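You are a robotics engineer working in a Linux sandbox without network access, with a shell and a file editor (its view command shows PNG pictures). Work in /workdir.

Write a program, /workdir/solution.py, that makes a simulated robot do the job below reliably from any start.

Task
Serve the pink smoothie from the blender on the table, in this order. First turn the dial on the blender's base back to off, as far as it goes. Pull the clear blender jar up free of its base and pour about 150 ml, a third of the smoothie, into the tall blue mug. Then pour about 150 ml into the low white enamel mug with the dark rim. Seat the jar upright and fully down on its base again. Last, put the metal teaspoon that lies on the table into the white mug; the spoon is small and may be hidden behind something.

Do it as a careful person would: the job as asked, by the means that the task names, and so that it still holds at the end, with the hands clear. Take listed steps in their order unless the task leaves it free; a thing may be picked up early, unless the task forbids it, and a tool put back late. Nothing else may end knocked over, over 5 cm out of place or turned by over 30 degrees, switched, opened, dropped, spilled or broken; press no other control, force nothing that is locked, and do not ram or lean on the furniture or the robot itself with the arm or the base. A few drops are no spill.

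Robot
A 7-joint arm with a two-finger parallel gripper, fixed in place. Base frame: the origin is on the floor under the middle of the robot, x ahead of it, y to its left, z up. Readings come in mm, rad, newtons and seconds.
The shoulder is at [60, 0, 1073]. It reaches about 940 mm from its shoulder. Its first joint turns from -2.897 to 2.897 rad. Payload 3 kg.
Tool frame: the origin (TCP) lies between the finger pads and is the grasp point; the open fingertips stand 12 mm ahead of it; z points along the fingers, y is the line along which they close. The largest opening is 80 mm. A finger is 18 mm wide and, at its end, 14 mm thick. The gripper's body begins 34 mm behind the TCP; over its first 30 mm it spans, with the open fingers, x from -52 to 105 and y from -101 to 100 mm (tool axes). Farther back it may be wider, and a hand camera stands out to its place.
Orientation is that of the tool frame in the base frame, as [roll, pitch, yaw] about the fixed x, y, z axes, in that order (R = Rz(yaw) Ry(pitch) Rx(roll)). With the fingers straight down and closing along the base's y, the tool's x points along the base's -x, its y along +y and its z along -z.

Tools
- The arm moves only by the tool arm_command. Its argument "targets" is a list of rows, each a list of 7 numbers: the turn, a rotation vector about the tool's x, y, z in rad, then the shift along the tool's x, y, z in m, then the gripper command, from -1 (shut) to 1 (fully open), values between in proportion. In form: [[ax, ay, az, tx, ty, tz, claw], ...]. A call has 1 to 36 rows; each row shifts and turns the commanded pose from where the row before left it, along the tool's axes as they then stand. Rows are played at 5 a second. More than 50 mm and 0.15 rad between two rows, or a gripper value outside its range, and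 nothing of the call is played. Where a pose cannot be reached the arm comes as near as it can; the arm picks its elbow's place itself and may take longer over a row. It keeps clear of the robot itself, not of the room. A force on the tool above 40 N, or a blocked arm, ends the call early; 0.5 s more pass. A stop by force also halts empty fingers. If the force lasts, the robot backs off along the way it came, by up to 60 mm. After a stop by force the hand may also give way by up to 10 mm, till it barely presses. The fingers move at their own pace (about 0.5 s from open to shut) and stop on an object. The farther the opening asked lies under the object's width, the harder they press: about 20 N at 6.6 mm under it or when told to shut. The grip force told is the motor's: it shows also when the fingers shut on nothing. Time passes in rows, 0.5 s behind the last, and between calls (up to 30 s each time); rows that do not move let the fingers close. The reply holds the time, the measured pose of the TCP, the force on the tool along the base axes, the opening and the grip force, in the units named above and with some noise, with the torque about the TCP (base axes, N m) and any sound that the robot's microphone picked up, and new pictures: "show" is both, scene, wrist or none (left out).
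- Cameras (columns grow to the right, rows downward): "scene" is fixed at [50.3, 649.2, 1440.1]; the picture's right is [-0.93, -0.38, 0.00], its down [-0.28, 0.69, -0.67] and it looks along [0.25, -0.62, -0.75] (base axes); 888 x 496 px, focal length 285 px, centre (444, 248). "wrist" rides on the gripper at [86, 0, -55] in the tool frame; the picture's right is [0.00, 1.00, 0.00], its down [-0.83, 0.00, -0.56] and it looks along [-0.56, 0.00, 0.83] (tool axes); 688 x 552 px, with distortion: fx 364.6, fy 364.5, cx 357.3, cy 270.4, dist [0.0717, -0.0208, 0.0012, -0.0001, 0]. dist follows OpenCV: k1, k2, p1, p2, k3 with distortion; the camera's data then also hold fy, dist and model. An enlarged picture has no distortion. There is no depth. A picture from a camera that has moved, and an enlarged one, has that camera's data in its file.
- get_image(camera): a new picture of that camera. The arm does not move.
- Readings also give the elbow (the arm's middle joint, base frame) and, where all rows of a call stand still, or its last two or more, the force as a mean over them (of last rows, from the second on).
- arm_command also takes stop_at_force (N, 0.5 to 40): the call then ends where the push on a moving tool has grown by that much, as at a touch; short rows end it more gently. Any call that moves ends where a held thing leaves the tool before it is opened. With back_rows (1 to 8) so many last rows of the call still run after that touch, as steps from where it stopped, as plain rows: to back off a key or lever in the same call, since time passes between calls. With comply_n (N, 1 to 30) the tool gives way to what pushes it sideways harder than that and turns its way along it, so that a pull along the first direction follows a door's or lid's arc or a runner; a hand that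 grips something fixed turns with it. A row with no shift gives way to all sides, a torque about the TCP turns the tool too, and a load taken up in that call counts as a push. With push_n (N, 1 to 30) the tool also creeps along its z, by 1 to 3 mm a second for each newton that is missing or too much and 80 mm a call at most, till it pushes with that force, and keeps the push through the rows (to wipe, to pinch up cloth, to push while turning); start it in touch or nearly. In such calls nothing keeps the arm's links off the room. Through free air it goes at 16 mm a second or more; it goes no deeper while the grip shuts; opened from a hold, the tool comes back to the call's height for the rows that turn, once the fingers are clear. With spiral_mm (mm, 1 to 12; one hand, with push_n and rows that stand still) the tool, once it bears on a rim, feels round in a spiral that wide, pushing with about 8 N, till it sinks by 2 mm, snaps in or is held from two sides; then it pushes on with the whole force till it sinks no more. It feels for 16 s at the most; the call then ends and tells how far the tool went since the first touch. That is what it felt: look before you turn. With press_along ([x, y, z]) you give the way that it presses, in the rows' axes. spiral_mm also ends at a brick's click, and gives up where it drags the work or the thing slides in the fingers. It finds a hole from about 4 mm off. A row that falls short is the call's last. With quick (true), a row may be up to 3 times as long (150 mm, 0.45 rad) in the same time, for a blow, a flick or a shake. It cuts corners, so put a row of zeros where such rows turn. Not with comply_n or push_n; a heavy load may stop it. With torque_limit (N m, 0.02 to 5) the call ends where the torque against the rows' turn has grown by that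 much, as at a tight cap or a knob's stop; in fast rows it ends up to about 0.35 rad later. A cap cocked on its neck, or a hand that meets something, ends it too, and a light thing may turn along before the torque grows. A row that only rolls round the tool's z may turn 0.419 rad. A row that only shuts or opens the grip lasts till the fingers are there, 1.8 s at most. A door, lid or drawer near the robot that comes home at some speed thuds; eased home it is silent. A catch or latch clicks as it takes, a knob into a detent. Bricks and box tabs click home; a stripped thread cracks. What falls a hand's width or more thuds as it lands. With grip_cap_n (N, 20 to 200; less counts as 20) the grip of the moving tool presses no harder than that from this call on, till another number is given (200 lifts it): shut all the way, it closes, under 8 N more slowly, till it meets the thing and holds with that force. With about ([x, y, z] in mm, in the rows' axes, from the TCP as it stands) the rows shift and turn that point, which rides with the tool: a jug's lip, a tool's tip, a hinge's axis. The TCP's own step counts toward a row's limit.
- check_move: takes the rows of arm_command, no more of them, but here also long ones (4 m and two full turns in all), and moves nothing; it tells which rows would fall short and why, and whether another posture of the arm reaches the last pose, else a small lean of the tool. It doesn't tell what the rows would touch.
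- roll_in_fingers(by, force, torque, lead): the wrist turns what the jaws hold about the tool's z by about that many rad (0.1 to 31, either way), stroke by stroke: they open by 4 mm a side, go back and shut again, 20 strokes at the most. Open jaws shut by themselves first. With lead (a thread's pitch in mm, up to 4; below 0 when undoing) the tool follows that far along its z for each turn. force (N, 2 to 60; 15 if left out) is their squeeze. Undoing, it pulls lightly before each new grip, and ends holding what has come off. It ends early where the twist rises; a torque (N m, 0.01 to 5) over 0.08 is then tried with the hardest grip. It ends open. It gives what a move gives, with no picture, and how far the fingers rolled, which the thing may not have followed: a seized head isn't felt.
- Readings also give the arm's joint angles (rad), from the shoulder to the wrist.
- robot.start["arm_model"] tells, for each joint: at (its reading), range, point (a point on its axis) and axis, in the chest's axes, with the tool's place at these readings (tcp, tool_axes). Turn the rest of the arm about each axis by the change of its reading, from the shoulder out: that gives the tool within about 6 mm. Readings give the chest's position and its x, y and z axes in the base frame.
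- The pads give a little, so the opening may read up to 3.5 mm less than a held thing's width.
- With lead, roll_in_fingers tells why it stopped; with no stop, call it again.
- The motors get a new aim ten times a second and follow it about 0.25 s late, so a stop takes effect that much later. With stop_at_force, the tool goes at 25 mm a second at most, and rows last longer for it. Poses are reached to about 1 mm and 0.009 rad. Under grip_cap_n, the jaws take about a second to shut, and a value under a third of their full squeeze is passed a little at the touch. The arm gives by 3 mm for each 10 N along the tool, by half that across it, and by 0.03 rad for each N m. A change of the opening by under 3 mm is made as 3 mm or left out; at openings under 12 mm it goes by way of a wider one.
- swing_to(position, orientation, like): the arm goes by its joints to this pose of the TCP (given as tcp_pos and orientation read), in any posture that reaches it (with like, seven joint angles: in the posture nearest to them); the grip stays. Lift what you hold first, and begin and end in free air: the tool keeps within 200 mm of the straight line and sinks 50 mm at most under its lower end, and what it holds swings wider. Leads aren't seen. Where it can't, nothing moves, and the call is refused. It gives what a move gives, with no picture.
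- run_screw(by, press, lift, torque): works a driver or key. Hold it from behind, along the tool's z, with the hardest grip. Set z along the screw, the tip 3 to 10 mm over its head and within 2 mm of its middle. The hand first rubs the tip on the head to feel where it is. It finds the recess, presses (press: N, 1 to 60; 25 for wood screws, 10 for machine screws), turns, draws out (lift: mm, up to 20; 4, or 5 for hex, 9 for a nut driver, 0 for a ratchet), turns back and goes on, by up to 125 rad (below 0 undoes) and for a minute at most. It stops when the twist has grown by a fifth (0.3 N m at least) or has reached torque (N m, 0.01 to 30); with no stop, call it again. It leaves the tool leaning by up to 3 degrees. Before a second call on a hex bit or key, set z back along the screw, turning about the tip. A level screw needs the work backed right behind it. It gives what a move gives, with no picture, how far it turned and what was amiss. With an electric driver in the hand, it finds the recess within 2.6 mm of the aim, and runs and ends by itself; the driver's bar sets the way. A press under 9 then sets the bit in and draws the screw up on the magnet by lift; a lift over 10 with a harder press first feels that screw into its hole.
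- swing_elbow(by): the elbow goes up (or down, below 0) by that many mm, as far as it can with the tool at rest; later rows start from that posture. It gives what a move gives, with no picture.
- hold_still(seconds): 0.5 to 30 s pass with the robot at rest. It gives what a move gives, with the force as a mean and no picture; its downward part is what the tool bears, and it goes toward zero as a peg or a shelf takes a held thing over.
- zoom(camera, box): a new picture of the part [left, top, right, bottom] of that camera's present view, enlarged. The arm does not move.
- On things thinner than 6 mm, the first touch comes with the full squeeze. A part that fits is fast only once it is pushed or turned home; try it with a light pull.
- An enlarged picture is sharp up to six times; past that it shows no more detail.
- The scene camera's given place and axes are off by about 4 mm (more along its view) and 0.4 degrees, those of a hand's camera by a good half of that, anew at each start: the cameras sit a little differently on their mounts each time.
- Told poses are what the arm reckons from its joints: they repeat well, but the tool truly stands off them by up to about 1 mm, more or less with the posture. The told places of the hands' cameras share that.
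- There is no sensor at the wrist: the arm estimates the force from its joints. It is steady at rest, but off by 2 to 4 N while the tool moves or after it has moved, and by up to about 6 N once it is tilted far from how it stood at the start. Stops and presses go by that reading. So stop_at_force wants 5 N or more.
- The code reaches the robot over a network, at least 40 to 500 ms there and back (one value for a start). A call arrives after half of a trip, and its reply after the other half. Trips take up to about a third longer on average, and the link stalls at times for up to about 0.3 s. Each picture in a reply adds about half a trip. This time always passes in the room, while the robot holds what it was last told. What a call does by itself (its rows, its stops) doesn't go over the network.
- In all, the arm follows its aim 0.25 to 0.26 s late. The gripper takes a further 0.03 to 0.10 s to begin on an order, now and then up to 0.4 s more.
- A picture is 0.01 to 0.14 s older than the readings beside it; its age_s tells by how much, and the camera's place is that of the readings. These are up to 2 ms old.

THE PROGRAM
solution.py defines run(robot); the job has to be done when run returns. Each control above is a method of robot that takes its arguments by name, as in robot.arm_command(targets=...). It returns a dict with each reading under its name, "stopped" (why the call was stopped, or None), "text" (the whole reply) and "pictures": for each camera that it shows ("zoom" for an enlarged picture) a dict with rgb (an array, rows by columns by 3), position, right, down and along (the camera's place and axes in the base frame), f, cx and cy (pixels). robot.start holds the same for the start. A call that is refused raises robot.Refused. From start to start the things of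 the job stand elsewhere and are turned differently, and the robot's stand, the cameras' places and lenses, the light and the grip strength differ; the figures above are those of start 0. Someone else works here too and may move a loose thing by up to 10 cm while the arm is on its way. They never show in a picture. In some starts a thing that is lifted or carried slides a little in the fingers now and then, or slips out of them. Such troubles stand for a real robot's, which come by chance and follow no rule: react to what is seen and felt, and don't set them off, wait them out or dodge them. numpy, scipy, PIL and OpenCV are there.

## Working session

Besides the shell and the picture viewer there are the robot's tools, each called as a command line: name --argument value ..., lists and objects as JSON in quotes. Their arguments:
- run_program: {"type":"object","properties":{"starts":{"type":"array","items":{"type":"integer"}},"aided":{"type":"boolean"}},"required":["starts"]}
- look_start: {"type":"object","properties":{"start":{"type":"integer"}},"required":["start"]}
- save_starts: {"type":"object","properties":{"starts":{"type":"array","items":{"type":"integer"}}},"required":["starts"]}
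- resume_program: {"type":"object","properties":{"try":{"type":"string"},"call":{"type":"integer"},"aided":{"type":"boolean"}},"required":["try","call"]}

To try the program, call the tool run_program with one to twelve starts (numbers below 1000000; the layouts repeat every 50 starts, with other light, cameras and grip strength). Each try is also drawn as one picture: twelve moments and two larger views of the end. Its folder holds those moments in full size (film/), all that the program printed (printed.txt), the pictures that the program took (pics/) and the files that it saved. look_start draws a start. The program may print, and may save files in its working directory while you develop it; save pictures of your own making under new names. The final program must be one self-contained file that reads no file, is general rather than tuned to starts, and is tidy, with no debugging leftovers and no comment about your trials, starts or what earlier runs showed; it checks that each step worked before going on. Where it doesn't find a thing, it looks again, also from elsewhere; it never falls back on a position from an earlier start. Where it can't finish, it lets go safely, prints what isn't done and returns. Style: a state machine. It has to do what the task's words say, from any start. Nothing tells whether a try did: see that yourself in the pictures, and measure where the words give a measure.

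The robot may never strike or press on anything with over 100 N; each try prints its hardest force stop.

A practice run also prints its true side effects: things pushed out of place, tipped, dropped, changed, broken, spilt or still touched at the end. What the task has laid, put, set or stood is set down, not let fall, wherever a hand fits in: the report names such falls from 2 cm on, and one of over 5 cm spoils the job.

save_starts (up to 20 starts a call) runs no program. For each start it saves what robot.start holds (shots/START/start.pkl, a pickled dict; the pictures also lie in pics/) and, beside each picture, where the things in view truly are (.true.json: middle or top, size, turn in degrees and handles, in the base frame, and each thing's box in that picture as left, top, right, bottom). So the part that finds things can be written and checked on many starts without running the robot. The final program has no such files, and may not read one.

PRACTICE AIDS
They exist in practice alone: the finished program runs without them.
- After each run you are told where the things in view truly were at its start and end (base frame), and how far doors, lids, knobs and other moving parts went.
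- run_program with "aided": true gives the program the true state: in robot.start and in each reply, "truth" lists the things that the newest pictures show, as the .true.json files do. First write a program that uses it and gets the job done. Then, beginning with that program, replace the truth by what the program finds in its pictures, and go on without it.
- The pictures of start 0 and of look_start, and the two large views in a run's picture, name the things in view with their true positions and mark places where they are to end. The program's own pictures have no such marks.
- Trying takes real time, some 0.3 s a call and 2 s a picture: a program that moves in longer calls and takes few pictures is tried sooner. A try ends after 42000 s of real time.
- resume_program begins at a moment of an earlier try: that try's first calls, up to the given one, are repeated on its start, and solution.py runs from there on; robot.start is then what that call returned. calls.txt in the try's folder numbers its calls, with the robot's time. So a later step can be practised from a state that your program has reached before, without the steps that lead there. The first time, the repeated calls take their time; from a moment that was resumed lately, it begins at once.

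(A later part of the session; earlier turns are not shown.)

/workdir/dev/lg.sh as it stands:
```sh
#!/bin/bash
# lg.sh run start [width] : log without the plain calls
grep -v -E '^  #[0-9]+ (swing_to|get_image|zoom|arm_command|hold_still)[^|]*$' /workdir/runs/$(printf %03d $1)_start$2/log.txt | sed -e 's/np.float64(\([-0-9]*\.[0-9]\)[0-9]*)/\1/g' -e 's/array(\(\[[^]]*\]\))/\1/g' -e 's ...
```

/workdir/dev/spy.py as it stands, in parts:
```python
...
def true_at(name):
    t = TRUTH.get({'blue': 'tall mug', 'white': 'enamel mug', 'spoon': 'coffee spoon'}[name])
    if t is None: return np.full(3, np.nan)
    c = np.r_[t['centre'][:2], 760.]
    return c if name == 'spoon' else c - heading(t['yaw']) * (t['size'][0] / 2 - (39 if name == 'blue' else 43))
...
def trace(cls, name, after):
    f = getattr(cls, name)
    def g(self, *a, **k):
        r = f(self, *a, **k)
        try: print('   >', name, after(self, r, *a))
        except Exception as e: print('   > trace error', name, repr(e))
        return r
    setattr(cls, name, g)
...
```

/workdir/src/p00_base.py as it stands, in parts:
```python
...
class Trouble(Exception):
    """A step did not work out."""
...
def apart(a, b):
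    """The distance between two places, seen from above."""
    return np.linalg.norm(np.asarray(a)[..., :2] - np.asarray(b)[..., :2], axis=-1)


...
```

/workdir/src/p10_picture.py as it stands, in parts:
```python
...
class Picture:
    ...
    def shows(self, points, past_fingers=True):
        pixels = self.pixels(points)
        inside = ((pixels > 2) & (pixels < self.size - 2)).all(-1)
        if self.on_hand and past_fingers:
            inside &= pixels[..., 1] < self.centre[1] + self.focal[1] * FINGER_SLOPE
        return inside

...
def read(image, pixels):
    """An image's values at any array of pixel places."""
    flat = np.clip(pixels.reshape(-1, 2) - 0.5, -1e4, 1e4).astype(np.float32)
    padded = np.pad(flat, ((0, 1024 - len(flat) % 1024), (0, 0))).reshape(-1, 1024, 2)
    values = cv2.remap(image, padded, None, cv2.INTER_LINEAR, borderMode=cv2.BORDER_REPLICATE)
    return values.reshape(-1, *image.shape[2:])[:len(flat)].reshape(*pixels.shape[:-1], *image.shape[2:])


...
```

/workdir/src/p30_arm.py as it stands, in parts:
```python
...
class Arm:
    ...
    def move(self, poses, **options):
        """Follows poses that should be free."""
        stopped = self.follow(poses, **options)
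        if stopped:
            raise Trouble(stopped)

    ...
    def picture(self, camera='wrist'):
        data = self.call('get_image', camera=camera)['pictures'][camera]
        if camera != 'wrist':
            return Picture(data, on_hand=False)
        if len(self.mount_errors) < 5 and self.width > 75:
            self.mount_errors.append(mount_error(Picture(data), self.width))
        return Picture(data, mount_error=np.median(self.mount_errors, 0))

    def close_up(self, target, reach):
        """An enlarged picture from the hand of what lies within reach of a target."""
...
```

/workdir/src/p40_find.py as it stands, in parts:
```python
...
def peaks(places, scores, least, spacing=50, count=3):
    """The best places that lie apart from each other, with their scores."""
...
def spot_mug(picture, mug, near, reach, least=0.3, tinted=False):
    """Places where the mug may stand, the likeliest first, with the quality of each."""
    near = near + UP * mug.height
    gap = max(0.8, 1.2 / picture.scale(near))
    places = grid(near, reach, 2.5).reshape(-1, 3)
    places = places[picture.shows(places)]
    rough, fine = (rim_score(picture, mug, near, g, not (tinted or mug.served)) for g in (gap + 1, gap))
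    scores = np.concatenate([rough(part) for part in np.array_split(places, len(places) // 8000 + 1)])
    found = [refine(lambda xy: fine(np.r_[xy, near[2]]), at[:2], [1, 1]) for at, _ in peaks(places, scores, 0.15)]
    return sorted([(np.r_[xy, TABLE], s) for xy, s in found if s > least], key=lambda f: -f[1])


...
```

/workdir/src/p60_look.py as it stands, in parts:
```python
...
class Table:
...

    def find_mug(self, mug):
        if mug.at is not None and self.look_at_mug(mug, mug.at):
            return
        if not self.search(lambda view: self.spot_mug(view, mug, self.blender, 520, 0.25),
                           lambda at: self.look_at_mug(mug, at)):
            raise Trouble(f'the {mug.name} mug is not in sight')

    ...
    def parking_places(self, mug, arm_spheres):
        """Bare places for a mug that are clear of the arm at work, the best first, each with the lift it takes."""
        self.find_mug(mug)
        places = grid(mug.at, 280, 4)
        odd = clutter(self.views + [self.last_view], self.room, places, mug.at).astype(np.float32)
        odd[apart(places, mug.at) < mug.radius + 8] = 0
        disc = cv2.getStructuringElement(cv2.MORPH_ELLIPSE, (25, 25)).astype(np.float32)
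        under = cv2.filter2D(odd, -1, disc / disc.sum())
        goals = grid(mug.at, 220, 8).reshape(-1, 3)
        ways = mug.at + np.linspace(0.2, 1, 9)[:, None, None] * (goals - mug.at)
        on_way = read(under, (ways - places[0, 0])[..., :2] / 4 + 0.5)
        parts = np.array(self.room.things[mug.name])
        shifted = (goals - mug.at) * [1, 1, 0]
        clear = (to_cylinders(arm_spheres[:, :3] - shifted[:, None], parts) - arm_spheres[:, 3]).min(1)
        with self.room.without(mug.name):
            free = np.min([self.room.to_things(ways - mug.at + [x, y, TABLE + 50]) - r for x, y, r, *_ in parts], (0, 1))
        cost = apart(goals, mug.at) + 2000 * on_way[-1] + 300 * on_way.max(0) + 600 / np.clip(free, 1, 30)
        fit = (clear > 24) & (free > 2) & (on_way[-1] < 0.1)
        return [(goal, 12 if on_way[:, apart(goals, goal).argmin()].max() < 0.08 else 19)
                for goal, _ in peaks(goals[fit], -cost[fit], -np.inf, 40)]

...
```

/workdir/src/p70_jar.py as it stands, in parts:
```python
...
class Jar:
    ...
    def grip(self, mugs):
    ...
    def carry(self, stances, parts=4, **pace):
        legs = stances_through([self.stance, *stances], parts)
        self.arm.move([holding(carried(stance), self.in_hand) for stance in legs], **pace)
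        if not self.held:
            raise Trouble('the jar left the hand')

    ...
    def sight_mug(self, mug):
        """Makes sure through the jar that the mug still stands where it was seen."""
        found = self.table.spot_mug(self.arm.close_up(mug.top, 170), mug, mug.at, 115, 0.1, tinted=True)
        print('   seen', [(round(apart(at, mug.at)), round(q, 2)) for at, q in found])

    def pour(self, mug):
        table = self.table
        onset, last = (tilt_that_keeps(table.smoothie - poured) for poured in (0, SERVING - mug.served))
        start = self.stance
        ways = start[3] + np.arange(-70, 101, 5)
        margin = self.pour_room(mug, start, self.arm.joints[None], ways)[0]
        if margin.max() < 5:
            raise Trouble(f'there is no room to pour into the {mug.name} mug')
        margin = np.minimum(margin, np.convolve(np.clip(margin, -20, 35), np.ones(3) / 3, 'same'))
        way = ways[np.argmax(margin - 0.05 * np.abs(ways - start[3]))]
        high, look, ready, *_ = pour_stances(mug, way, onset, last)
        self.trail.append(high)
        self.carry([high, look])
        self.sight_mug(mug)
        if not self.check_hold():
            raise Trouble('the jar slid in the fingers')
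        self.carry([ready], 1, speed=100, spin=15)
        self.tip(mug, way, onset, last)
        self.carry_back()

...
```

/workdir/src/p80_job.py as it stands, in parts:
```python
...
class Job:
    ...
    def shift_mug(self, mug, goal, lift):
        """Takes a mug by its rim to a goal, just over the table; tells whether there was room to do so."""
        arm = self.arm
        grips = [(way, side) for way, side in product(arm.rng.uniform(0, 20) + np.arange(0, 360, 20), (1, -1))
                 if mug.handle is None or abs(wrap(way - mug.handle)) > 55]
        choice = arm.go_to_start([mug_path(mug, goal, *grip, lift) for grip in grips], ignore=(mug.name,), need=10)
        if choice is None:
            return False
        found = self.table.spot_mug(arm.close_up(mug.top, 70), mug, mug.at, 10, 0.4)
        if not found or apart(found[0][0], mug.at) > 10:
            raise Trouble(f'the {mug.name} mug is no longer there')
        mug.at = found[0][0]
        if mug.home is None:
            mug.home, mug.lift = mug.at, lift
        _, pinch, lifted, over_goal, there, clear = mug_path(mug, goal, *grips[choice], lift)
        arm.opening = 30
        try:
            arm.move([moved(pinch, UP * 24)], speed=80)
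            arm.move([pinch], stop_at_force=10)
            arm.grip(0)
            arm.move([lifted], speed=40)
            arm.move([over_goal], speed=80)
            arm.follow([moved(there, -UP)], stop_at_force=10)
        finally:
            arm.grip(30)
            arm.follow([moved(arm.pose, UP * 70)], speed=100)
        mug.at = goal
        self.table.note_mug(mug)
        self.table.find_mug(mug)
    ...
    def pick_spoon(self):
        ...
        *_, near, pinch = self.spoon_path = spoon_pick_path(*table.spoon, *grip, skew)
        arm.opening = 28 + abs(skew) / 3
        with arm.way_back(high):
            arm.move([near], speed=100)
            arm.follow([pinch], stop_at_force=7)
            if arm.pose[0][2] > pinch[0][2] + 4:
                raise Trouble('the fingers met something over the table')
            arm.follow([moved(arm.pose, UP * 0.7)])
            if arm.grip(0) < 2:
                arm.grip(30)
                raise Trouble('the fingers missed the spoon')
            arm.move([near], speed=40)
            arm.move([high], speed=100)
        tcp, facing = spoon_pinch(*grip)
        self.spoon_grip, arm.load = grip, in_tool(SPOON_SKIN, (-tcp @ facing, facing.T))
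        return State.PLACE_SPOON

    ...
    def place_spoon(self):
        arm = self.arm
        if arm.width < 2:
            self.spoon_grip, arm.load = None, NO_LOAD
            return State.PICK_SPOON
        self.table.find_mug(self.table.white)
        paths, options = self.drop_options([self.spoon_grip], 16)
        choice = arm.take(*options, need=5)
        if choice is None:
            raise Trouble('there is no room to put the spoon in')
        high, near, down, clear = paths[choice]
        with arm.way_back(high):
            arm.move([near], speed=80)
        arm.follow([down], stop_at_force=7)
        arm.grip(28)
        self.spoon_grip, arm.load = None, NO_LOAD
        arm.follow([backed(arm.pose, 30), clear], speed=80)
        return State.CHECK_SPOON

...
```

View /workdir/tmp/a.jpg

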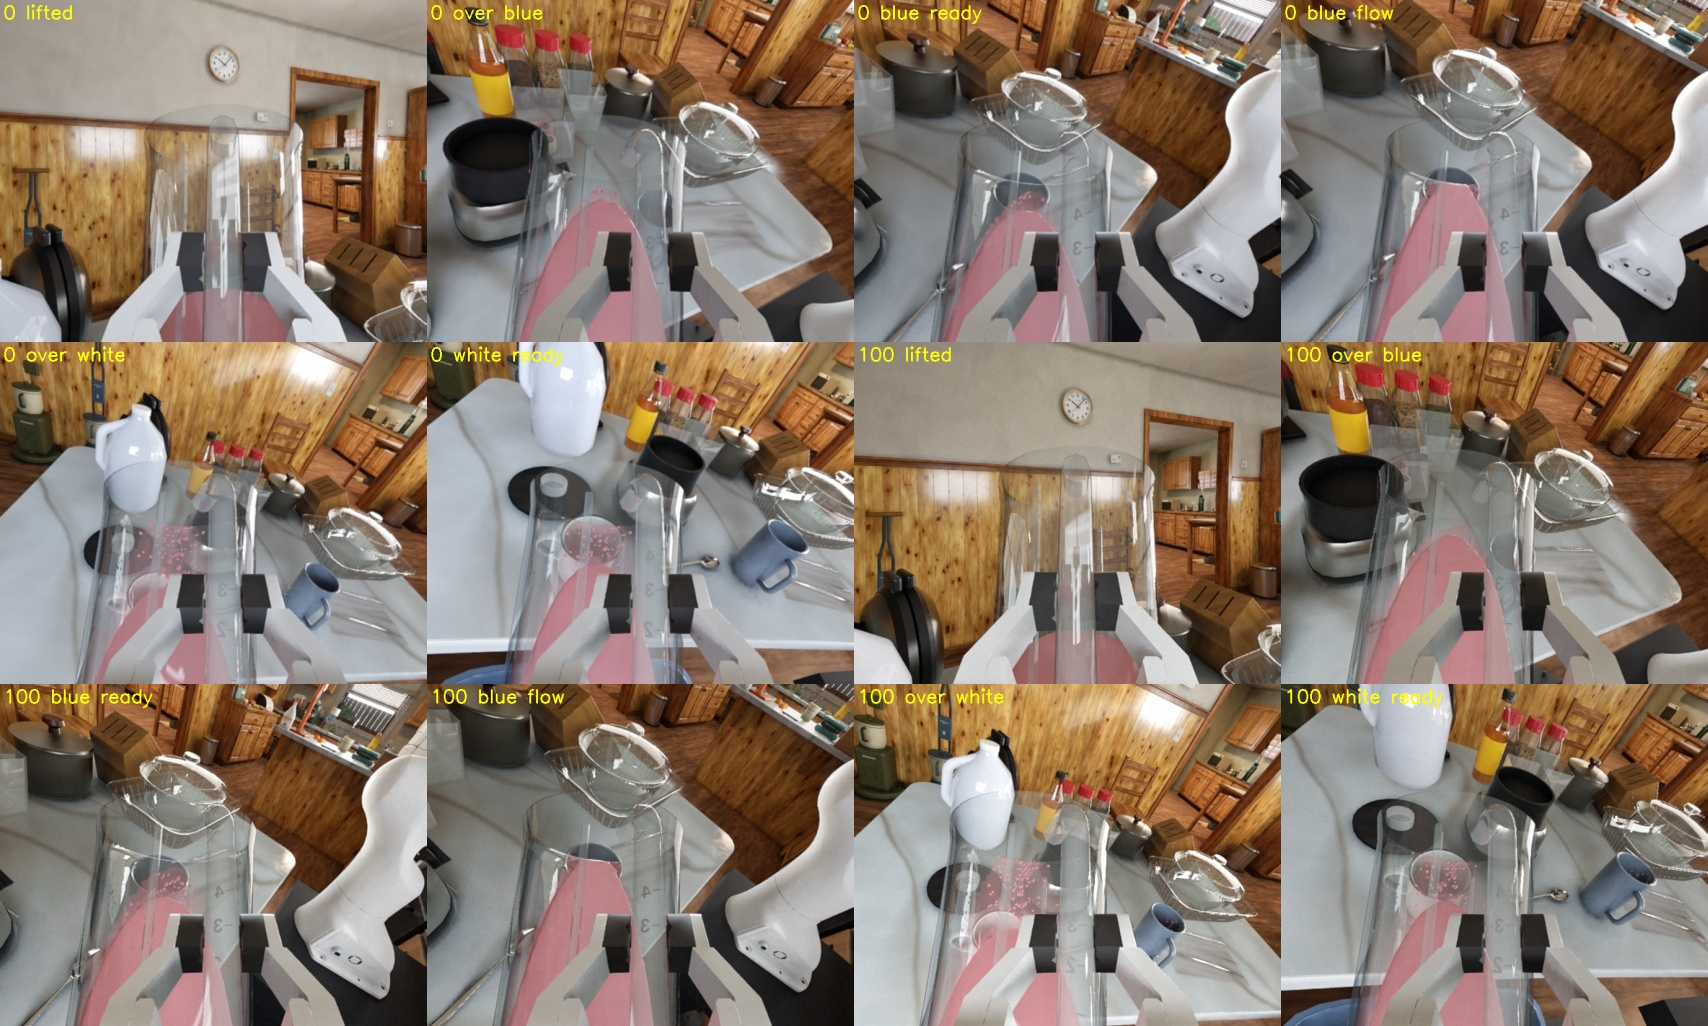

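```bash
cd /workdir; python3 - <<'E'
import re
def sub(f,a,b,n=1):
    s=open(f).read(); assert s.count(a)>=1,(f,a); open(f,'w').write(s.replace(a,b) if n==0 else s.replace(a,b,n))
sub('src/p40_find.py',"    places = places[picture.shows(places)]\n    rough","    places = places[picture.shows(places, past_fingers=False)]\n    rough")
sub('src/p60_look.py',"""    def find_mug(self, mug):""","""    def confirm_mug(self, mug, least=0.3):
        \"\"\"Makes sure, from where the hand is, that a mug still stands where it was seen; gives its place.\"\"\"
        found = self.spot_mug(self.arm.close_up(mug.top, 70), mug, mug.at, 10, least)
        if not found or apart(found[0][0], mug.at) > 8:
            raise Trouble(f'the {mug.name} mug is no longer there')
        return found[0][0]

    def find_mug(self, mug):""")
sub('src/p60_look.py',"peaks(goals[fit], -cost[fit], -np.inf, 40)]","peaks(goals[fit], -cost[fit], -np.inf, 40, 14)]")
sub('src/p80_job.py',"""        found = self.table.spot_mug(arm.close_up(mug.top, 70), mug, mug.at, 10, 0.4)
        if not found or apart(found[0][0], mug.at) > 10:
            raise Trouble(f'the {mug.name} mug is no longer there')
        mug.at = found[0][0]
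        if mug.home is None:
            mug.home, mug.lift = mug.at, lift
""","""        mug.at = self.table.confirm_mug(mug)
""")
sub('src/p80_job.py',"""            arm.move([pinch], stop_at_force=10)
            arm.grip(0)
""","""            self.table.confirm_mug(mug, 0.2)
            arm.move([pinch], stop_at_force=10)
            if not 2.5 < arm.grip(0) < 10:
                raise Trouble('the fingers missed the rim')
            if mug.home is None:
                mug.home, mug.lift = mug.at, lift
""")
sub('src/p80_job.py',"if arm.grip(0) < 2:","if arm.grip(0) < 1.2:")
sub('src/p80_job.py',"if arm.width < 2:","if arm.width < 1.2:")
sub('src/p70_jar.py',"""        self.carry([ready], 1, speed=100, spin=15)
""","""        self.carry([ready], 1, speed=100, spin=15)
        self.sight_mug(mug)
""")
E
grep -h -o 'w[0-9.]*$' runs/019_start*/log.txt | sort | uniq -c | sort -k2 | head -20
cat >> dev/spy.py <<'E'
trace(Table, 'spot_mug', lambda t, r, p, m, near, reach, *a: [(round(apart(at, near)), round(q, 2)) for at, q in r] if reach < 20 else '')
E
sed -i "s/        try: print('   >', name, after(self, r, \*a))/        try:\n            o = after(self, r, *a)\n            if not isinstance(o, str): print('   >', name, o)/" dev/spy.py
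dev/mk.sh dev/spy.py; cat dev/p3.py | head -40
```

```text
     17 w0.0
      5 w2.6
      4 w27.5
      2 w29.4
      3 w29.5
      2 w29.7
      3 w29.8
      5 w29.9
      4 w30.1
      2 w30.4
      2 w30.6
      3 w35.0
      4 w4.6
      3 w45.8
      2 w46.2
      1 w46.4
     12 w5.8
      5 w7.7
from fake import *
import sys
for s in map(int,sys.argv[1:]):
    a,room,B,yaw,blue,white,sp=world(s)
    for ang,out in ((60,0),(56,0),(60,-2),(3,0)):
      with room.without('blue'),room.without('white'):
        paths=[dial_path(dial_pose(B,yaw-90,out),ang,sl) for sl in (48,55)]
        wh,m,tr=a.options(paths,('blender',),30); k=m.argmax()
        b=a.kin.spheres(tr[k]); r=a.kin.radii; h=a.kin.hand
        g=room.gaps(b[:,h],('blender',))-r[h]; g2=room.gaps(b[:,~h])-r[~h]
        print(s,ang,out,[m[wh==i].max().round(1) for i in (0,1)],'hand',g.min().round(1),np.unravel_index(g.argmin(),g.shape),HAND_SKIN[g.min(0).argmin()],'arm',g2.min().round(1))
```

run_program --starts '[200,1,2,3,4,5,7,11,12,13,19,22]' --aided true

```text
start 200: the program ran to its end; ended at 296 s after 161 calls; force stops 0; side effects: none; picture: runs/020_start200/film.png
truly, at the start (base frame, mm): blender dial middle [502.0, 413.0, 821.0], turned to 60.0 degrees (shut 0.0, open 60.0); blender jar middle [476.0, 498.0, 1006.0], turned 8.0 degrees; tall mug middle [325.0, 295.0, 823.0], turned 169.0 degrees; enamel mug middle [322.0, 652.0, 800.0], turned 88.0 degrees; coffee spoon middle [341.0, 433.0, 767.0], turned -81.0 degrees; cordless blender middle [490.0, 500.0, 838.0], turned 8.0 degrees; casserole lid middle [535.0, 15.0, 919.0], turned 0.0 degrees; lid middle [765.0, 515.0, 988.0], turned 50.0 degrees; clear bag middle [665.0, 425.0, 808.0]; napkin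 ring middle [639.0, 425.0, 777.0], turned 0.0 degrees
truly, at the end (base frame, mm): blender dial middle [502.0, 413.0, 821.0], turned to 0.0 degrees (shut 0.0, open 60.0); blender jar middle [476.0, 500.0, 1006.0], turned 8.0 degrees; tall mug middle [326.0, 294.0, 823.0], turned 172.0 degrees; enamel mug middle [322.0, 652.0, 800.0], turned 88.0 degrees; blender seat top [490.0, 500.0, 895.0], turned 8.0 degrees; coffee spoon middle [392.0, 488.0, 767.0], turned -106.0 degrees; cordless blender middle [490.0, 500.0, 838.0], turned 8.0 degrees; blender lid middle [485.0, 710.0, 777.0], turned 0.0 degrees; napkin ring middle [639.0, 425.0, 777.0], turned 0.0 degrees; clear bag middle [665.0, 425.0, 808.0]; clear wrap middle [336.0, 100.0, 762.0], its own corners [[254.0, -1.0, 760.0], [388.0, -18.0, 761.0], [419.0, 200.0, 761.0], [282.0, 217.0, 762.0]], 99% lying open; napkin ring middle [691.0, 425.0, 777.0], turned 0.0 degrees
truly, parts that move: blender dial turns from 0 (shut) to 60 (open) degrees: 60 at the start, -0 to 60 on the way, 0 at the end

start 1: the program ran to its end; ended at 251 s after 160 calls; force stops 0; side effects: none; picture: runs/020_start1/film.png
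truly, at the start (base frame, mm): blender dial middle [502.0, 363.0, 821.0], turned to 60.0 degrees (shut 0.0, open 60.0); blender jar middle [476.0, 448.0, 1006.0], turned 8.0 degrees; tall mug middle [457.0, 264.0, 823.0], turned -63.0 degrees; enamel mug middle [309.0, 576.0, 800.0], turned 155.0 degrees; coffee spoon middle [300.0, 346.0, 767.0], turned -7.0 degrees; casserole lid middle [535.0, -35.0, 919.0], turned 0.0 degrees; glass casserole middle [535.0, -35.0, 828.0], turned 0.0 degrees; small pot lid middle [785.0, 125.0, 893.0], turned 0.0 degrees; ribbed baking dish middle [540.0, -55.0, 799.0], turned 2.0 degrees; red cap middle [872.0, 250.0, 935.0], turned 0.0 degrees
truly, at the end (base frame, mm): blender dial middle [502.0, 363.0, 821.0], turned to 0.0 degrees (shut 0.0, open 60.0); blender jar middle [476.0, 450.0, 1006.0], turned 9.0 degrees; tall mug middle [459.0, 263.0, 823.0], turned -60.0 degrees; enamel mug middle [309.0, 576.0, 800.0], turned 155.0 degrees; coffee spoon middle [323.0, 547.0, 821.0], turned 90.0 degrees; cordless blender middle [490.0, 450.0, 838.0], turned 8.0 degrees; blender lid middle [485.0, 660.0, 777.0], turned 0.0 degrees; white cap middle [685.0, 665.0, 1029.0], turned 20.0 degrees
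truly, parts that move: blender dial turns from 0 (shut) to 60 (open) degrees: 60 at the start, -0 to 60 on the way, 0 at the end

start 2: the program ran to its end; ended at 265 s after 160 calls; force stops 0; side effects: none; picture: runs/020_start2/film.png
truly, at the start (base frame, mm): blender dial middle [502.0, 363.0, 821.0], turned to 60.0 degrees (shut 0.0, open 60.0); blender jar middle [476.0, 448.0, 1006.0], turned 8.0 degrees; tall mug middle [327.0, 256.0, 823.0], turned 66.0 degrees; enamel mug middle [336.0, 726.0, 800.0], turned 105.0 degrees; coffee spoon middle [324.0, 448.0, 767.0], turned 48.0 degrees; casserole lid middle [535.0, -35.0, 919.0], turned 0.0 degrees; cordless blender middle [490.0, 450.0, 838.0], turned 8.0 degrees; glass casserole middle [535.0, -35.0, 828.0], turned 0.0 degrees; clear wrap middle [336.0, 50.0, 763.0], its own corners [[254.0, -50.0, 760.0], [387.0, -68.0, 761.0], [419.0, 149.0, 760.0], [284.0, 168.0, 762.0]], 97% lying open; lid middle [765.0, 465.0, 988.0], turned 50.0 degrees; clear bag middle [665.0, 375.0, 808.0]
truly, at the end (base frame, mm): blender dial middle [502.0, 363.0, 821.0], turned to 0.0 degrees (shut 0.0, open 60.0); blender jar middle [477.0, 450.0, 1006.0], turned 9.0 degrees; tall mug middle [328.0, 255.0, 823.0], turned 67.0 degrees; enamel mug middle [336.0, 726.0, 800.0], turned 105.0 degrees; blender seat top [490.0, 450.0, 895.0], turned 8.0 degrees; coffee spoon middle [361.0, 710.0, 819.0], turned -179.0 degrees; blender lid middle [485.0, 660.0, 777.0], turned 0.0 degrees; cordless blender middle [490.0, 450.0, 838.0], turned 8.0 degrees; white cap middle [685.0, 665.0, 1029.0], turned 20.0 degrees; gallon jug middle [680.0, 677.0, 891.0], turned 20.0 degrees
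truly, parts that move: blender dial turns from 0 (shut) to 60 (open) degrees: 60 at the start, -0 to 60 on the way, 0 at the end

start 3: the program ran to its end; ended at 276 s after 165 calls; force stops 0; side effects: none; picture: runs/020_start3/film.png
truly, at the start (base frame, mm): blender dial middle [502.0, 363.0, 821.0], turned to 60.0 degrees (shut 0.0, open 60.0); blender jar middle [476.0, 448.0, 1006.0], turned 8.0 degrees; tall mug middle [513.0, 234.0, 823.0], turned 73.0 degrees; enamel mug middle [269.0, 417.0, 800.0], turned -4.0 degrees; blender seat top [490.0, 450.0, 895.0], turned 8.0 degrees; coffee spoon middle [288.0, 240.0, 767.0], turned 35.0 degrees; casserole lid middle [535.0, -35.0, 919.0], turned 0.0 degrees; glass casserole middle [535.0, -35.0, 828.0], turned 0.0 degrees
truly, at the end (base frame, mm): blender dial middle [502.0, 363.0, 821.0], turned to 0.0 degrees (shut 0.0, open 60.0); blender jar middle [476.0, 450.0, 1006.0], turned 8.0 degrees; tall mug middle [512.0, 233.0, 823.0], turned 73.0 degrees; enamel mug middle [269.0, 417.0, 800.0], turned -4.0 degrees; blender seat top [490.0, 450.0, 895.0], turned 8.0 degrees; coffee spoon middle [280.0, 417.0, 822.0], turned -179.0 degrees; cordless blender middle [490.0, 450.0, 838.0], turned 8.0 degrees
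truly, parts that move: blender dial turns from 0 (shut) to 60 (open) degrees: 60 at the start, -0 to 60 on the way, 0 at the end

start 4: the program ran to its end; ended at 270 s after 163 calls; force stops 0; side effects: none; picture: runs/020_start4/film.png
truly, at the start (base frame, mm): blender dial middle [502.0, 363.0, 821.0], turned to 60.0 degrees (shut 0.0, open 60.0); blender jar middle [476.0, 448.0, 1006.0], turned 8.0 degrees; tall mug middle [512.0, 265.0, 823.0], turned 177.0 degrees; enamel mug middle [281.0, 807.0, 800.0], turned 93.0 degrees; coffee spoon middle [275.0, 281.0, 767.0], turned 6.0 degrees; casserole lid middle [535.0, -35.0, 919.0], turned 0.0 degrees
truly, at the end (base frame, mm): blender dial middle [502.0, 363.0, 821.0], turned to 0.0 degrees (shut 0.0, open 60.0); blender jar middle [476.0, 450.0, 1006.0], turned 8.0 degrees; tall mug middle [512.0, 265.0, 823.0], turned 174.0 degrees; enamel mug middle [281.0, 807.0, 800.0], turned 93.0 degrees; blender seat top [490.0, 450.0, 895.0], turned 8.0 degrees; coffee spoon middle [284.0, 806.0, 816.0], turned -69.0 degrees; blender lid middle [485.0, 660.0, 777.0], turned 0.0 degrees; cordless blender middle [490.0, 450.0, 838.0], turned 8.0 degrees
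truly, parts that move: blender dial turns from 0 (shut) to 60 (open) degrees: 60 at the start, -0 to 60 on the way, 0 at the end

start 5: the program ran to its end; ended at 215 s after 124 calls; force stops 0; side effects: none; picture: runs/020_start5/film.png
truly, at the start (base frame, mm): blender dial middle [502.0, 463.0, 821.0], turned to 60.0 degrees (shut 0.0, open 60.0); blender jar middle [476.0, 548.0, 1006.0], turned 8.0 degrees; tall mug middle [284.0, 317.0, 823.0], turned 4.0 degrees; enamel mug middle [264.0, 678.0, 800.0], turned -72.0 degrees; blender seat top [490.0, 550.0, 895.0], turned 8.0 degrees; coffee spoon middle [264.0, 528.0, 767.0], turned -48.0 degrees
truly, at the end (base frame, mm): blender dial middle [502.0, 463.0, 821.0], turned to 0.0 degrees (shut 0.0, open 60.0); blender jar middle [475.0, 550.0, 1006.0], turned 7.0 degrees; tall mug middle [284.0, 317.0, 823.0], turned 4.0 degrees; enamel mug middle [264.0, 678.0, 800.0], turned -72.0 degrees; blender seat top [490.0, 550.0, 895.0], turned 8.0 degrees; coffee spoon middle [268.0, 706.0, 817.0], turned -120.0 degrees; cordless blender middle [490.0, 550.0, 838.0], turned 8.0 degrees; blender lid middle [485.0, 760.0, 777.0], turned 0.0 degrees
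truly, parts that move: blender dial turns from 0 (shut) to 60 (open) degrees: 60 at the start, -0 to 60 on the way, 0 at the end

start 7: the program ran to its end; ended at 343 s after 175 calls; force stops 0; side effects: none; picture: runs/020_start7/film.png
truly, at the start (base frame, mm): blender dial middle [413.0, -452.0, 821.0], turned to 60.0 degrees (shut 0.0, open 60.0); blender jar middle [498.0, -426.0, 1006.0], turned -82.0 degrees; tall mug middle [246.0, -484.0, 823.0], turned -9.0 degrees; enamel mug middle [781.0, -258.0, 800.0], turned -41.0 degrees; coffee spoon middle [438.0, -213.0, 767.0], turned -173.0 degrees
truly, at the end (base frame, mm): blender dial middle [413.0, -452.0, 821.0], turned to 0.0 degrees (shut 0.0, open 60.0); blender jar middle [500.0, -423.0, 1006.0], turned -83.0 degrees; tall mug middle [245.0, -481.0, 823.0], turned -10.0 degrees; enamel mug middle [781.0, -258.0, 800.0], turned -41.0 degrees; blender seat top [500.0, -440.0, 895.0], turned -82.0 degrees; coffee spoon middle [796.0, -249.0, 823.0], turned 178.0 degrees; blender lid middle [710.0, -435.0, 777.0], turned -90.0 degrees; cordless blender middle [500.0, -440.0, 838.0], turned -82.0 degrees; white cap middle [715.0, -635.0, 1029.0], turned -70.0 degrees
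truly, parts that move: blender dial turns from 0 (shut) to 60 (open) degrees: 60 at the start, -0 to 60 on the way, 0 at the end

start 11: the program ran to its end; ended at 269 s after 166 calls; force stops 0; side effects: none; picture: runs/020_start11/film.png
truly, at the start (base frame, mm): blender dial middle [413.0, -502.0, 821.0], turned to 60.0 degrees (shut 0.0, open 60.0); blender jar middle [498.0, -476.0, 1006.0], turned -82.0 degrees; tall mug middle [299.0, -341.0, 823.0], turned 170.0 degrees; enamel mug middle [679.0, -317.0, 800.0], turned -49.0 degrees; coffee spoon middle [421.0, -261.0, 767.0], turned -178.0 degrees; casserole lid middle [15.0, -535.0, 919.0], turned -90.0 degrees; glass casserole middle [15.0, -535.0, 828.0], turned -90.0 degrees
truly, at the end (base frame, mm): blender dial middle [413.0, -502.0, 821.0], turned to 0.0 degrees (shut 0.0, open 60.0); blender jar middle [501.0, -476.0, 1006.0], turned -82.0 degrees; tall mug middle [300.0, -340.0, 823.0], turned 171.0 degrees; enamel mug middle [679.0, -317.0, 800.0], turned -49.0 degrees; coffee spoon middle [689.0, -317.0, 821.0], turned 152.0 degrees; blender lid middle [710.0, -485.0, 777.0], turned -90.0 degrees; cordless blender middle [500.0, -490.0, 838.0], turned -82.0 degrees
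truly, parts that move: blender dial turns from 0 (shut) to 60 (open) degrees: 60 at the start, -0 to 60 on the way, 0 at the end

start 12: the program ran to its end; ended at 219 s after 127 calls; force stops 0; side effects: none; picture: runs/020_start12/film.png
truly, at the start (base frame, mm): blender dial middle [363.0, -502.0, 821.0], turned to 60.0 degrees (shut 0.0, open 60.0); blender jar middle [448.0, -476.0, 1006.0], turned -82.0 degrees; tall mug middle [268.0, -284.0, 823.0], turned -66.0 degrees; enamel mug middle [535.0, -269.0, 800.0], turned 38.0 degrees; coffee spoon middle [400.0, -290.0, 767.0], turned -90.0 degrees; casserole lid middle [-35.0, -535.0, 919.0], turned -90.0 degrees; glass casserole middle [-35.0, -535.0, 828.0], turned -90.0 degrees
truly, at the end (base frame, mm): blender dial middle [363.0, -502.0, 821.0], turned to 0.0 degrees (shut 0.0, open 60.0); blender jar middle [451.0, -473.0, 1006.0], turned -85.0 degrees; tall mug middle [268.0, -284.0, 823.0], turned -66.0 degrees; enamel mug middle [535.0, -269.0, 800.0], turned 38.0 degrees; coffee spoon middle [525.0, -300.0, 820.0], turned 86.0 degrees; cordless blender middle [450.0, -490.0, 838.0], turned -82.0 degrees; blender lid middle [660.0, -485.0, 777.0], turned -90.0 degrees
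truly, parts that move: blender dial turns from 0 (shut) to 60 (open) degrees: 60 at the start, -0 to 60 on the way, 0 at the end

start 13: the program ran to its end; ended at 316 s after 164 calls; force stops 0; side effects: none; picture: runs/020_start13/film.png
truly, at the start (base frame, mm): blender dial middle [413.0, -452.0, 821.0], turned to 60.0 degrees (shut 0.0, open 60.0); blender jar middle [498.0, -426.0, 1006.0], turned -82.0 degrees; tall mug middle [301.0, -433.0, 823.0], turned 87.0 degrees; enamel mug middle [783.0, -232.0, 800.0], turned 3.0 degrees; coffee spoon middle [468.0, -214.0, 767.0], turned 113.0 degrees
truly, at the end (base frame, mm): blender dial middle [413.0, -452.0, 821.0], turned to 0.0 degrees (shut 0.0, open 60.0); blender jar middle [501.0, -427.0, 1006.0], turned -82.0 degrees; tall mug middle [298.0, -433.0, 823.0], turned 91.0 degrees; enamel mug middle [783.0, -232.0, 800.0], turned 3.0 degrees; blender seat top [500.0, -440.0, 895.0], turned -82.0 degrees; coffee spoon middle [460.0, -224.0, 767.0], turned 136.0 degrees; cordless blender middle [500.0, -440.0, 838.0], turned -82.0 degrees; blender lid middle [710.0, -435.0, 777.0], turned -90.0 degrees
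truly, parts that move: blender dial turns from 0 (shut) to 60 (open) degrees: 60 at the start, -0 to 60 on the way, 0 at the end

start 19: the program ran to its end; ended at 277 s after 165 calls; force stops 0; side effects: none; picture: runs/020_start19/film.png
truly, at the start (base frame, mm): blender dial middle [502.0, 363.0, 821.0], turned to 60.0 degrees (shut 0.0, open 60.0); blender jar middle [476.0, 448.0, 1006.0], turned 8.0 degrees; tall mug middle [449.0, 242.0, 823.0], turned -34.0 degrees; enamel mug middle [304.0, 609.0, 800.0], turned -139.0 degrees; coffee spoon middle [282.0, 382.0, 767.0], turned -89.0 degrees; casserole lid middle [535.0, -35.0, 919.0], turned 0.0 degrees; lid middle [765.0, 465.0, 988.0], turned 50.0 degrees
truly, at the end (base frame, mm): blender dial middle [502.0, 363.0, 821.0], turned to 0.0 degrees (shut 0.0, open 60.0); blender jar middle [476.0, 449.0, 1006.0], turned 8.0 degrees; tall mug middle [452.0, 244.0, 823.0], turned -30.0 degrees; enamel mug middle [304.0, 609.0, 800.0], turned -139.0 degrees; blender seat top [490.0, 450.0, 895.0], turned 8.0 degrees; coffee spoon middle [325.0, 606.0, 817.0], turned 163.0 degrees; blender lid middle [485.0, 660.0, 777.0], turned 0.0 degrees; cordless blender middle [490.0, 450.0, 838.0], turned 8.0 degrees; white cap middle [685.0, 665.0, 1029.0], turned 20.0 degrees; gallon jug middle [680.0, 677.0, 891.0], turned 20.0 degrees
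truly, parts that move: blender dial turns from 0 (shut) to 60 (open) degrees: 60 at the start, -0 to 60 on the way, 0 at the end

start 22: the program ran to its end; ended at 397 s after 235 calls; force stops 0; side effects: none; picture: runs/020_start22/film.png
truly, at the start (base frame, mm): blender dial middle [502.0, 363.0, 821.0], turned to 60.0 degrees (shut 0.0, open 60.0); blender jar middle [476.0, 448.0, 1006.0], turned 8.0 degrees; tall mug middle [556.0, 266.0, 823.0], turned 5.0 degrees; enamel mug middle [275.0, 524.0, 800.0], turned -64.0 degrees; coffee spoon middle [323.0, 361.0, 767.0], turned 64.0 degrees
truly, at the end (base frame, mm): blender dial middle [502.0, 363.0, 821.0], turned to 0.0 degrees (shut 0.0, open 60.0); blender jar middle [478.0, 446.0, 1006.0], turned 11.0 degrees; tall mug middle [554.0, 265.0, 823.0], turned 6.0 degrees; enamel mug middle [275.0, 524.0, 800.0], turned -64.0 degrees; coffee spoon middle [287.0, 524.0, 821.0], turned 148.0 degrees; cordless blender middle [490.0, 450.0, 838.0], turned 8.0 degrees; blender lid middle [485.0, 660.0, 777.0], turned 0.0 degrees
truly, parts that move: blender dial turns from 0 (shut) to 60 (open) degrees: 60 at the start, -0 to 60 on the way, 0 at the end
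```

```bash
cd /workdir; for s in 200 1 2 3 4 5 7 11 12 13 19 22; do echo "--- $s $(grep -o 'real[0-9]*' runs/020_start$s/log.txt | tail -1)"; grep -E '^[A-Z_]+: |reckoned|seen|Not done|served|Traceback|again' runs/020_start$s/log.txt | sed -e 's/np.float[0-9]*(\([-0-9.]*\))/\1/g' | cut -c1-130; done
```

```text
--- 200 real7207
   seen [(1, 0.69), (118, 0.35)]
   seen [(0, 0.58), (133, 0.39), (123, 0.35)]
   seen [(2, 0.36)]
   seen [(2, 0.4), (82, 0.14)]
   blue: reckoned 143, measured 179.25853853956
   white: reckoned 154, measured 151.71300702899487
   again 0.7701739072799683 0.12805697258272428 -0.7996273552522553 (-20, 30, 1) 55
PICK_SPOON: the fingers missed the spoon
PICK_SPOON: there is no room to take the spoon
PICK_SPOON: there is no room to take the spoon
PICK_SPOON: there is no room to take the spoon
PICK_SPOON: there is no room to take the spoon
PICK_SPOON: there is no room to take the spoon
PICK_SPOON: there is no room to take the spoon
Not done: put the spoon into the white mug
--- 1 real6571
   seen [(2, 0.65), (103, 0.41)]
   seen [(2, 0.51), (127, 0.42)]
   seen [(2, 0.36), (125, 0.14)]
   seen [(2, 0.39)]
   blue: reckoned 147, measured 180.18255162481543
   white: reckoned 151, measured 146.9346446028848
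   again 0.870270848274231 0.3794197526276599 0.34869387190326506 (-35, 30, 1) 0
The smoothie is served.
--- 2 real6629
   seen [(1, 0.69), (101, 0.37), (113, 0.33)]
   seen [(3, 0.48), (72, 0.38), (122, 0.35)]
   seen [(2, 0.28)]
   seen [(1, 0.41)]
   blue: reckoned 156, measured 187.57465630685917
   white: reckoned 154, measured 158.88055066816
   again 0.819131076335907 2.7851415858012927 -0.051906705077030324 (-35, 15, -1) 0
The smoothie is served.
--- 3 real6687
   seen [(1, 0.65), (132, 0.36), (115, 0.32)]
   seen [(2, 0.47), (116, 0.4), (108, 0.33)]
   seen [(2, 0.43), (125, 0.16)]
   seen [(1, 0.45), (92, 0.12)]
   blue: reckoned 145, measured 182.95459088058186
   white: reckoned 145, measured 150.51841642246737
   again 0.8106648921966553 2.7074478133144826 -0.4811654057349699 (-35, 15, -1) 0
The smoothie is served.
--- 4 real6867
   seen [(2, 0.55), (108, 0.39), (108, 0.37)]
   seen [(3, 0.51), (120, 0.43), (133, 0.39)]
   seen [(4, 0.33), (150, 0.16)]
   seen [(4, 0.41), (107, 0.16), (138, 0.15)]
   blue: reckoned 146, measured 172.79044694277172
   white: reckoned 148, measured 145.7400539963573
   again 0.844227135181427 3.668777635847842 0.7799955968805277 (-35, 15, 1) -20
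The smoothie is served.
--- 5 real6778
   seen [(1, 0.73), (117, 0.39), (88, 0.37)]
   seen [(1, 0.57), (134, 0.41), (74, 0.35)]
   seen [(2, 0.36)]
   seen [(1, 0.46), (71, 0.15), (80, 0.15)]
   blue: reckoned 150, measured 189.42268247737007
   white: reckoned 160, measured 164.8535037007976
   again 0.7861891388893127 0.6970621586069228 0.45760294773248233 (-35, 30, 1) 55
The smoothie is served.
--- 7 real7270
RETURN_MUGS: the blue mug is not back in its place
   seen [(3, 0.65), (110, 0.45), (119, 0.41)]
   seen [(3, 0.61), (72, 0.41), (131, 0.35)]
   seen [(2, 0.36)]
   seen [(2, 0.49), (76, 0.17)]
   blue: reckoned 164, measured 199.58682641518018
   white: reckoned 149, measured 149.32382581593984
   again 0.8254143595695496 0.8149778142476606 0.17551727026113895 (-35, 15, 1) 0
The smoothie is served.
--- 11 real6476
   seen [(1, 0.64), (97, 0.43), (103, 0.32)]
   seen [(1, 0.49), (121, 0.42), (55, 0.39)]
   seen [(1, 0.38)]
   seen [(1, 0.38)]
   blue: reckoned 150, measured 186.65064322160367
   white: reckoned 150, measured 154.10218824204992
   again 0.8000611662864685 0.7722046979059765 0.05539147659473542 (-35, 15, 1) 0
The smoothie is served.
--- 12 real6421
   seen [(2, 0.6), (89, 0.42), (162, 0.36)]
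   seen [(1, 0.54), (119, 0.46), (116, 0.42)]
   seen [(3, 0.4), (122, 0.13)]
   seen [(2, 0.39)]
   blue: reckoned 146, measured 194.96676098890285
   white: reckoned 171, measured 157.68596006163247
   again 0.8287116289138794 1.1024454398036778 0.11519079093966411 (-50, 30, 1) 0
The smoothie is served.
--- 13 real7121
   seen [(1, 0.64), (83, 0.39), (108, 0.38)]
   seen [(1, 0.58), (130, 0.41), (120, 0.39)]
   seen [(2, 0.3)]
   seen [(2, 0.47), (80, 0.18)]
   blue: reckoned 139, measured 181.1065647100709
   white: reckoned 143, measured 139.76710096371968
   again 0.805359959602356 1.8035934135364533 -1.0948352267735828 (-35, 15, 1) 40
PICK_SPOON: stopped in row 4: the held thing left the tool; the commanded pose is now the measured one
PICK_SPOON: there is no room to take the spoon
PICK_SPOON: there is no room to take the spoon
PICK_SPOON: there is no room to take the spoon
PICK_SPOON: there is no room to take the spoon
PICK_SPOON: there is no room to take the spoon
PICK_SPOON: there is no room to take the spoon
Not done: put the spoon into the white mug
--- 19 real6895
   seen [(2, 0.66), (81, 0.4), (135, 0.36)]
   seen [(0, 0.55), (117, 0.44), (115, 0.41)]
   seen [(3, 0.35)]
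   seen [(2, 0.33)]
   blue: reckoned 160, measured 182.95459088058186
   white: reckoned 151, measured 148.12923520941231
   again 0.7825864553451538 0.08201479832895253 0.1099251118949951 (-35, 15, 1) -20
PLACE_SPOON: there is no room to put the spoon in
The smoothie is served.
--- 22 real7398
   seen [(2, 0.58), (97, 0.41), (101, 0.36)]
   seen [(1, 0.5), (117, 0.42)]
   seen [(2, 0.37)]
POUR: the jar slid in the fingers
   seen [(2, 0.4), (82, 0.12)]
   seen [(2, 0.53)]
POUR: the jar slid in the fingers
   seen [(2, 0.46)]
   seen [(2, 0.51), (162, 0.18), (84, 0.15)]
LIFT_JAR: the jar slid in the fingers
LIFT_JAR: the jar slid in the fingers
   blue: reckoned 146, measured 181.1065647100709
   white: reckoned 151, measured 172.0210473399627
   again 0.8123225569725037 2.3551237035049613 -0.49672097118362757 (-35, 15, -1) 0
The smoothie is served.
```

```bash
cd /workdir; dev/lg.sh 20 1 250 | sed -n '/== GRIP_JAR/,/== PICK/p' | grep -v -E 'look_at_mug|spot_mug' | sed -e "s/'centre'/c/; s/'handles': //; s/'tilt': None, //" | cut -c1-230
```

```text
== GRIP_JAR 95.6
   > pour_room ('blue', 45.7, '')
   > pour_room ('white', 45.7, '')
   > look ([-22. , 0. , 0. , -2.5, 2.1], {c: [476.0, 448.0, 1006.0], 'yaw': 8.0, 'tilt': 0, [[394.0, 489.0, 1022.0]]})
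   > look ([-22.6, -0. , 0. , -0.3, 0.2], {c: [476.0, 448.0, 1006.0], 'yaw': 8.0, 'tilt': 0, [[394.0, 489.0, 1022.0]]})
== LIFT_JAR 112.7
   > check_hold (np.True_, [125.7, -0. , -1.3, -0.2, -0.4, -0. ], [621.3, 394. , 203.5, -22.7, 18.7], {c: [511.0, 434.0, 1089.0], 'yaw': 9.0, 'tilt': 19, [[438.0, 471.0, 1134.0]]})
== POUR 119.2
   > pour_room ('blue', 43.8, array([-100., -100., -100., -31., -31., -25., -15., -7., 0., 9., 20., 27., 35., 43., 44., 43., 42., 28., -1., -21., -100., -100., -31., -22., -100., -100., -100.,
       -100., -100., -100., -100., -100., -100., -100., -100.]))
   seen [(2, 0.6), (103, 0.4)]
   > check_hold (np.True_, [125. , 1.6, -3.3, -0.6, -0.1, 0.1], [446. , 334.2, 111.6, -22.6, 60.1], {c: [314.0, 383.0, 983.0], 'yaw': 27.0, 'tilt': 60, [[287.0, 401.0, 1070.0]]})
   seen [(2, 0.5), (127, 0.4)]
   > check_hold (np.True_, [125.6, 1.3, -2.6, -0.4, -0.2, -0. ], [435.8, 283.4, 98.7, -23.4, 66.4], {c: [307.0, 332.0, 962.0], 'yaw': 33.0, 'tilt': 67, [[289.0, 347.0, 1052.0]]})
   tilt 66.38 of 75.15 [125.6   1.3  -2.6  -0.4  -0.2  -0. ]
   > check_hold (np.True_, [126. , 1. , -2.1, -0.3, -0.4, -0.1], [437.4, 284.7, 107. , -22.6, 73.6], {c: [314.0, 332.0, 960.0], 'yaw': 42.0, 'tilt': 74, [[307.0, 341.0, 1052.0]]})
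   tilt 73.57 of 75.15 [126.    1.   -2.1  -0.3  -0.4  -0.1]
   > check_hold (np.True_, [126.1, 0.4, -1.4, -0.1, -0.7, -0.3], [436.8, 285.6, 112.6, -21.3, 75.1], {c: [314.0, 330.0, 962.0], 'yaw': 44.0, 'tilt': 75, [[309.0, 338.0, 1055.0]]})
   tilt 75.08 of 75.15 [126.1   0.4  -1.4  -0.1  -0.7  -0.3]
== POUR 140.4
   > pour_room ('white', 42.2, array([-100., -100., -100., -100., -100., -100., -100., -100., -100., -100., -100., -100., -100., -100., 41., 36., 29., 26., 27., 30., 33., 26., 22., 25., 35., 42., 41.,
         33., 28., 25., 19., 0., 0., -100., -100.]))
   seen [(2, 0.3), (125, 0.1)]
   > check_hold (np.True_, [125.8, 0.6, -1.8, -0.4, -0.1, -0.3], [318.9, 622.8, 76.6, -17.8, 62.8], {c: [184.0, 661.0, 944.0], 'yaw': 35.0, 'tilt': 63, [[161.0, 675.0, 1032.0]]})
   seen [(2, 0.3)]
   > check_hold (np.True_, [125.9, 0.6, -1.6, -0.3, -0.5, -0.3], [310.8, 574.4, 67.4, -17.5, 70.3], {c: [181.0, 610.0, 924.0], 'yaw': 43.0, 'tilt': 70, [[168.0, 620.0, 1016.0]]})
   tilt 70.34 of 79.37 [125.9   0.6  -1.6  -0.3  -0.5  -0.3]
   > check_hold (np.True_, [126.2, 0.4, -1.2, -0.3, -0.1, -0.1], [312.2, 574.7, 78.6, -17.3, 77.9], {c: [189.0, 609.0, 924.0], 'yaw': 53.0, 'tilt': 78, [[188.0, 616.0, 1017.0]]})
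   tilt 77.92 of 79.37 [126.2   0.4  -1.2  -0.3  -0.1  -0.1]
   > check_hold (np.True_, [125.9, 0.5, -1.6, -0.3, -0.1, -0. ], [312.6, 573.4, 84. , -17.3, 79.4], {c: [191.0, 606.0, 927.0], 'yaw': 55.0, 'tilt': 79, [[192.0, 613.0, 1020.0]]})
   tilt 79.39 of 79.37 [125.9   0.5  -1.6  -0.3  -0.1  -0. ]
== SEAT_JAR 162.9
   > check_hold (np.True_, [125.8, -0. , -1.3, -0.2, -0.3, -0. ], [621.6, 394.2, 202. , -22.7, 19.8], {c: [510.0, 436.0, 1088.0], 'yaw': 9.0, 'tilt': 20, [[438.0, 473.0, 1134.0]]})
   > look ([-20.8, 1.1, -0.2, 0.3, 2.6], {c: [477.0, 450.0, 1007.0], 'yaw': 9.0, 'tilt': 1, [[394.0, 489.0, 1025.0]]})
== RELEASE_JAR 171.3
   > look ([-21.1, -0. , -0.1, 1. , 2.3], {c: [476.0, 450.0, 1006.0], 'yaw': 9.0, 'tilt': 0, [[393.0, 489.0, 1022.0]]})
== CHECK_SERVINGS 176.1
   blue: reckoned 147, measured 180.18255162481543
   white: reckoned 151, measured 146.9346446028848
== PICK_SPOON 190.0
```

```bash
cd /workdir; sed -n '/== POUR/,/== SEAT/p' runs/020_start1/log.txt | grep '#' | cut -c1-110; grep -E '^== |real' runs/020_start1/log.txt | awk '/^==/{s=$2" "$3; getline; match($0,/real[0-9]+/); print s, substr($0,RSTART,RLENGTH)}' | tr '\n' ';'
```

```text
  #86 arm_command t123.2 real425 cpu0.8 rows12 p[ 283.1  403.2 1068.5] F[ 1.5  3.1 -8.2] w15.8
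  #87 zoom t-1.0 real435 cpu0.0 sight_mug<pour<pour
  #88 zoom t-1.0 real482 cpu0.2 check_hold<g<pour
  #89 arm_command t125.5 real747 cpu0.8 rows3 p[ 285.6  348.  1051.3] F[ 1.2  3.3 -6.9] w15.8
  #90 zoom t-1.0 real761 cpu0.0 sight_mug<pour<pour
  #91 zoom t-1.0 real814 cpu0.2 check_hold<g<tip
  #92 arm_command t129.3 real1435 cpu0.8 rows10 p[ 303.3  342.5 1051.6] F[-0.3  2.2 -8.4] w15.8
  #93 zoom t-1.0 real1449 cpu0.0 check_hold<g<tip
  #94 arm_command t132.0 real2090 cpu0.7 rows7 p[ 305.4  339.4 1054.7] F[ 1.2  3.5 -6. ] w15.8
  #95 zoom t-1.0 real2103 cpu0.0 check_hold<g<tip
  #96 hold_still t135.9 real2963 cpu0.7 rows0 p[ 305.4  339.4 1054.8] F[ 1.2  3.5 -5.6] w15.8
  #97 arm_command t137.2 real3257 cpu0.0 rows4 p[ 287.1  345.4 1064.2] F[ 1.4  3.3 -5.4] w15.8
  #98 arm_command t140.4 real3754 cpu0.0 rows12 p[ 435.4  473.  1131.7] F[ 2.4  4.3 -5.6] w15.8
  #99 arm_command t145.1 real3933 cpu0.1 rows20 p[ 157.1  676.2 1031.4] F[ 0.8  2.4 -4.3] w15.8
  #100 zoom t-1.0 real3944 cpu0.0 sight_mug<pour<pour
  #101 zoom t-1.0 real3976 cpu0.1 check_hold<g<pour
  #102 arm_command t147.1 real4083 cpu0.6 rows3 p[ 164.1  621.3 1015.5] F[ 0.7  3.  -5.8] w15.8
  #103 zoom t-1.0 real4093 cpu0.0 sight_mug<pour<pour
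  #104 zoom t-1.0 real4124 cpu0.1 check_hold<g<tip
  #105 arm_command t150.5 real4641 cpu0.5 rows10 p[ 184.6  616.8 1016.5] F[ 0.   3.5 -6. ] w15.8
  #106 zoom t-1.0 real4654 cpu0.0 check_hold<g<tip
  #107 arm_command t152.9 real5143 cpu0.6 rows6 p[ 188.2  613.7 1019.6] F[-0.2  3.  -5.9] w15.8
  #108 zoom t-1.0 real5160 cpu0.0 check_hold<g<tip
  #109 hold_still t156.7 real5823 cpu0.6 rows0 p[ 188.1  613.7 1019.7] F[-0.1  3.2 -5.6] w15.8
  #110 arm_command t158.4 real6100 cpu0.0 rows4 p[ 168.4  619.7 1030.8] F[ 1.1  2.8 -3.9] w15.8
  #111 arm_command t162.9 real6245 cpu0.0 rows19 p[ 435.7  472.  1130.3] F[ 3.1  6.  -4.6] w15.8
FIND_BLENDER 0.0 real2;FIND_MUGS 5.5 real21;READ_DIAL 28.8 real84;MAKE_ROOM 31.1 real91;MAKE_ROOM 54.3 ;READ_DIAL 73.4 real194;RETURN_MUGS 75.5 real202;GRIP_JAR 95.6 real255;LIFT_JAR 112.7 real313;POUR 119.2 real425;POUR 140.4 real3933;SEAT_JAR 162.9 real6254;RELEASE_JAR 171.3 real6293;CHECK_SERVINGS 176.1 real6315;PICK_SPOON 190.0 real6449;PLACE_SPOON 232.2 real6497;CHECK_SPOON 246.5 real6563;
```

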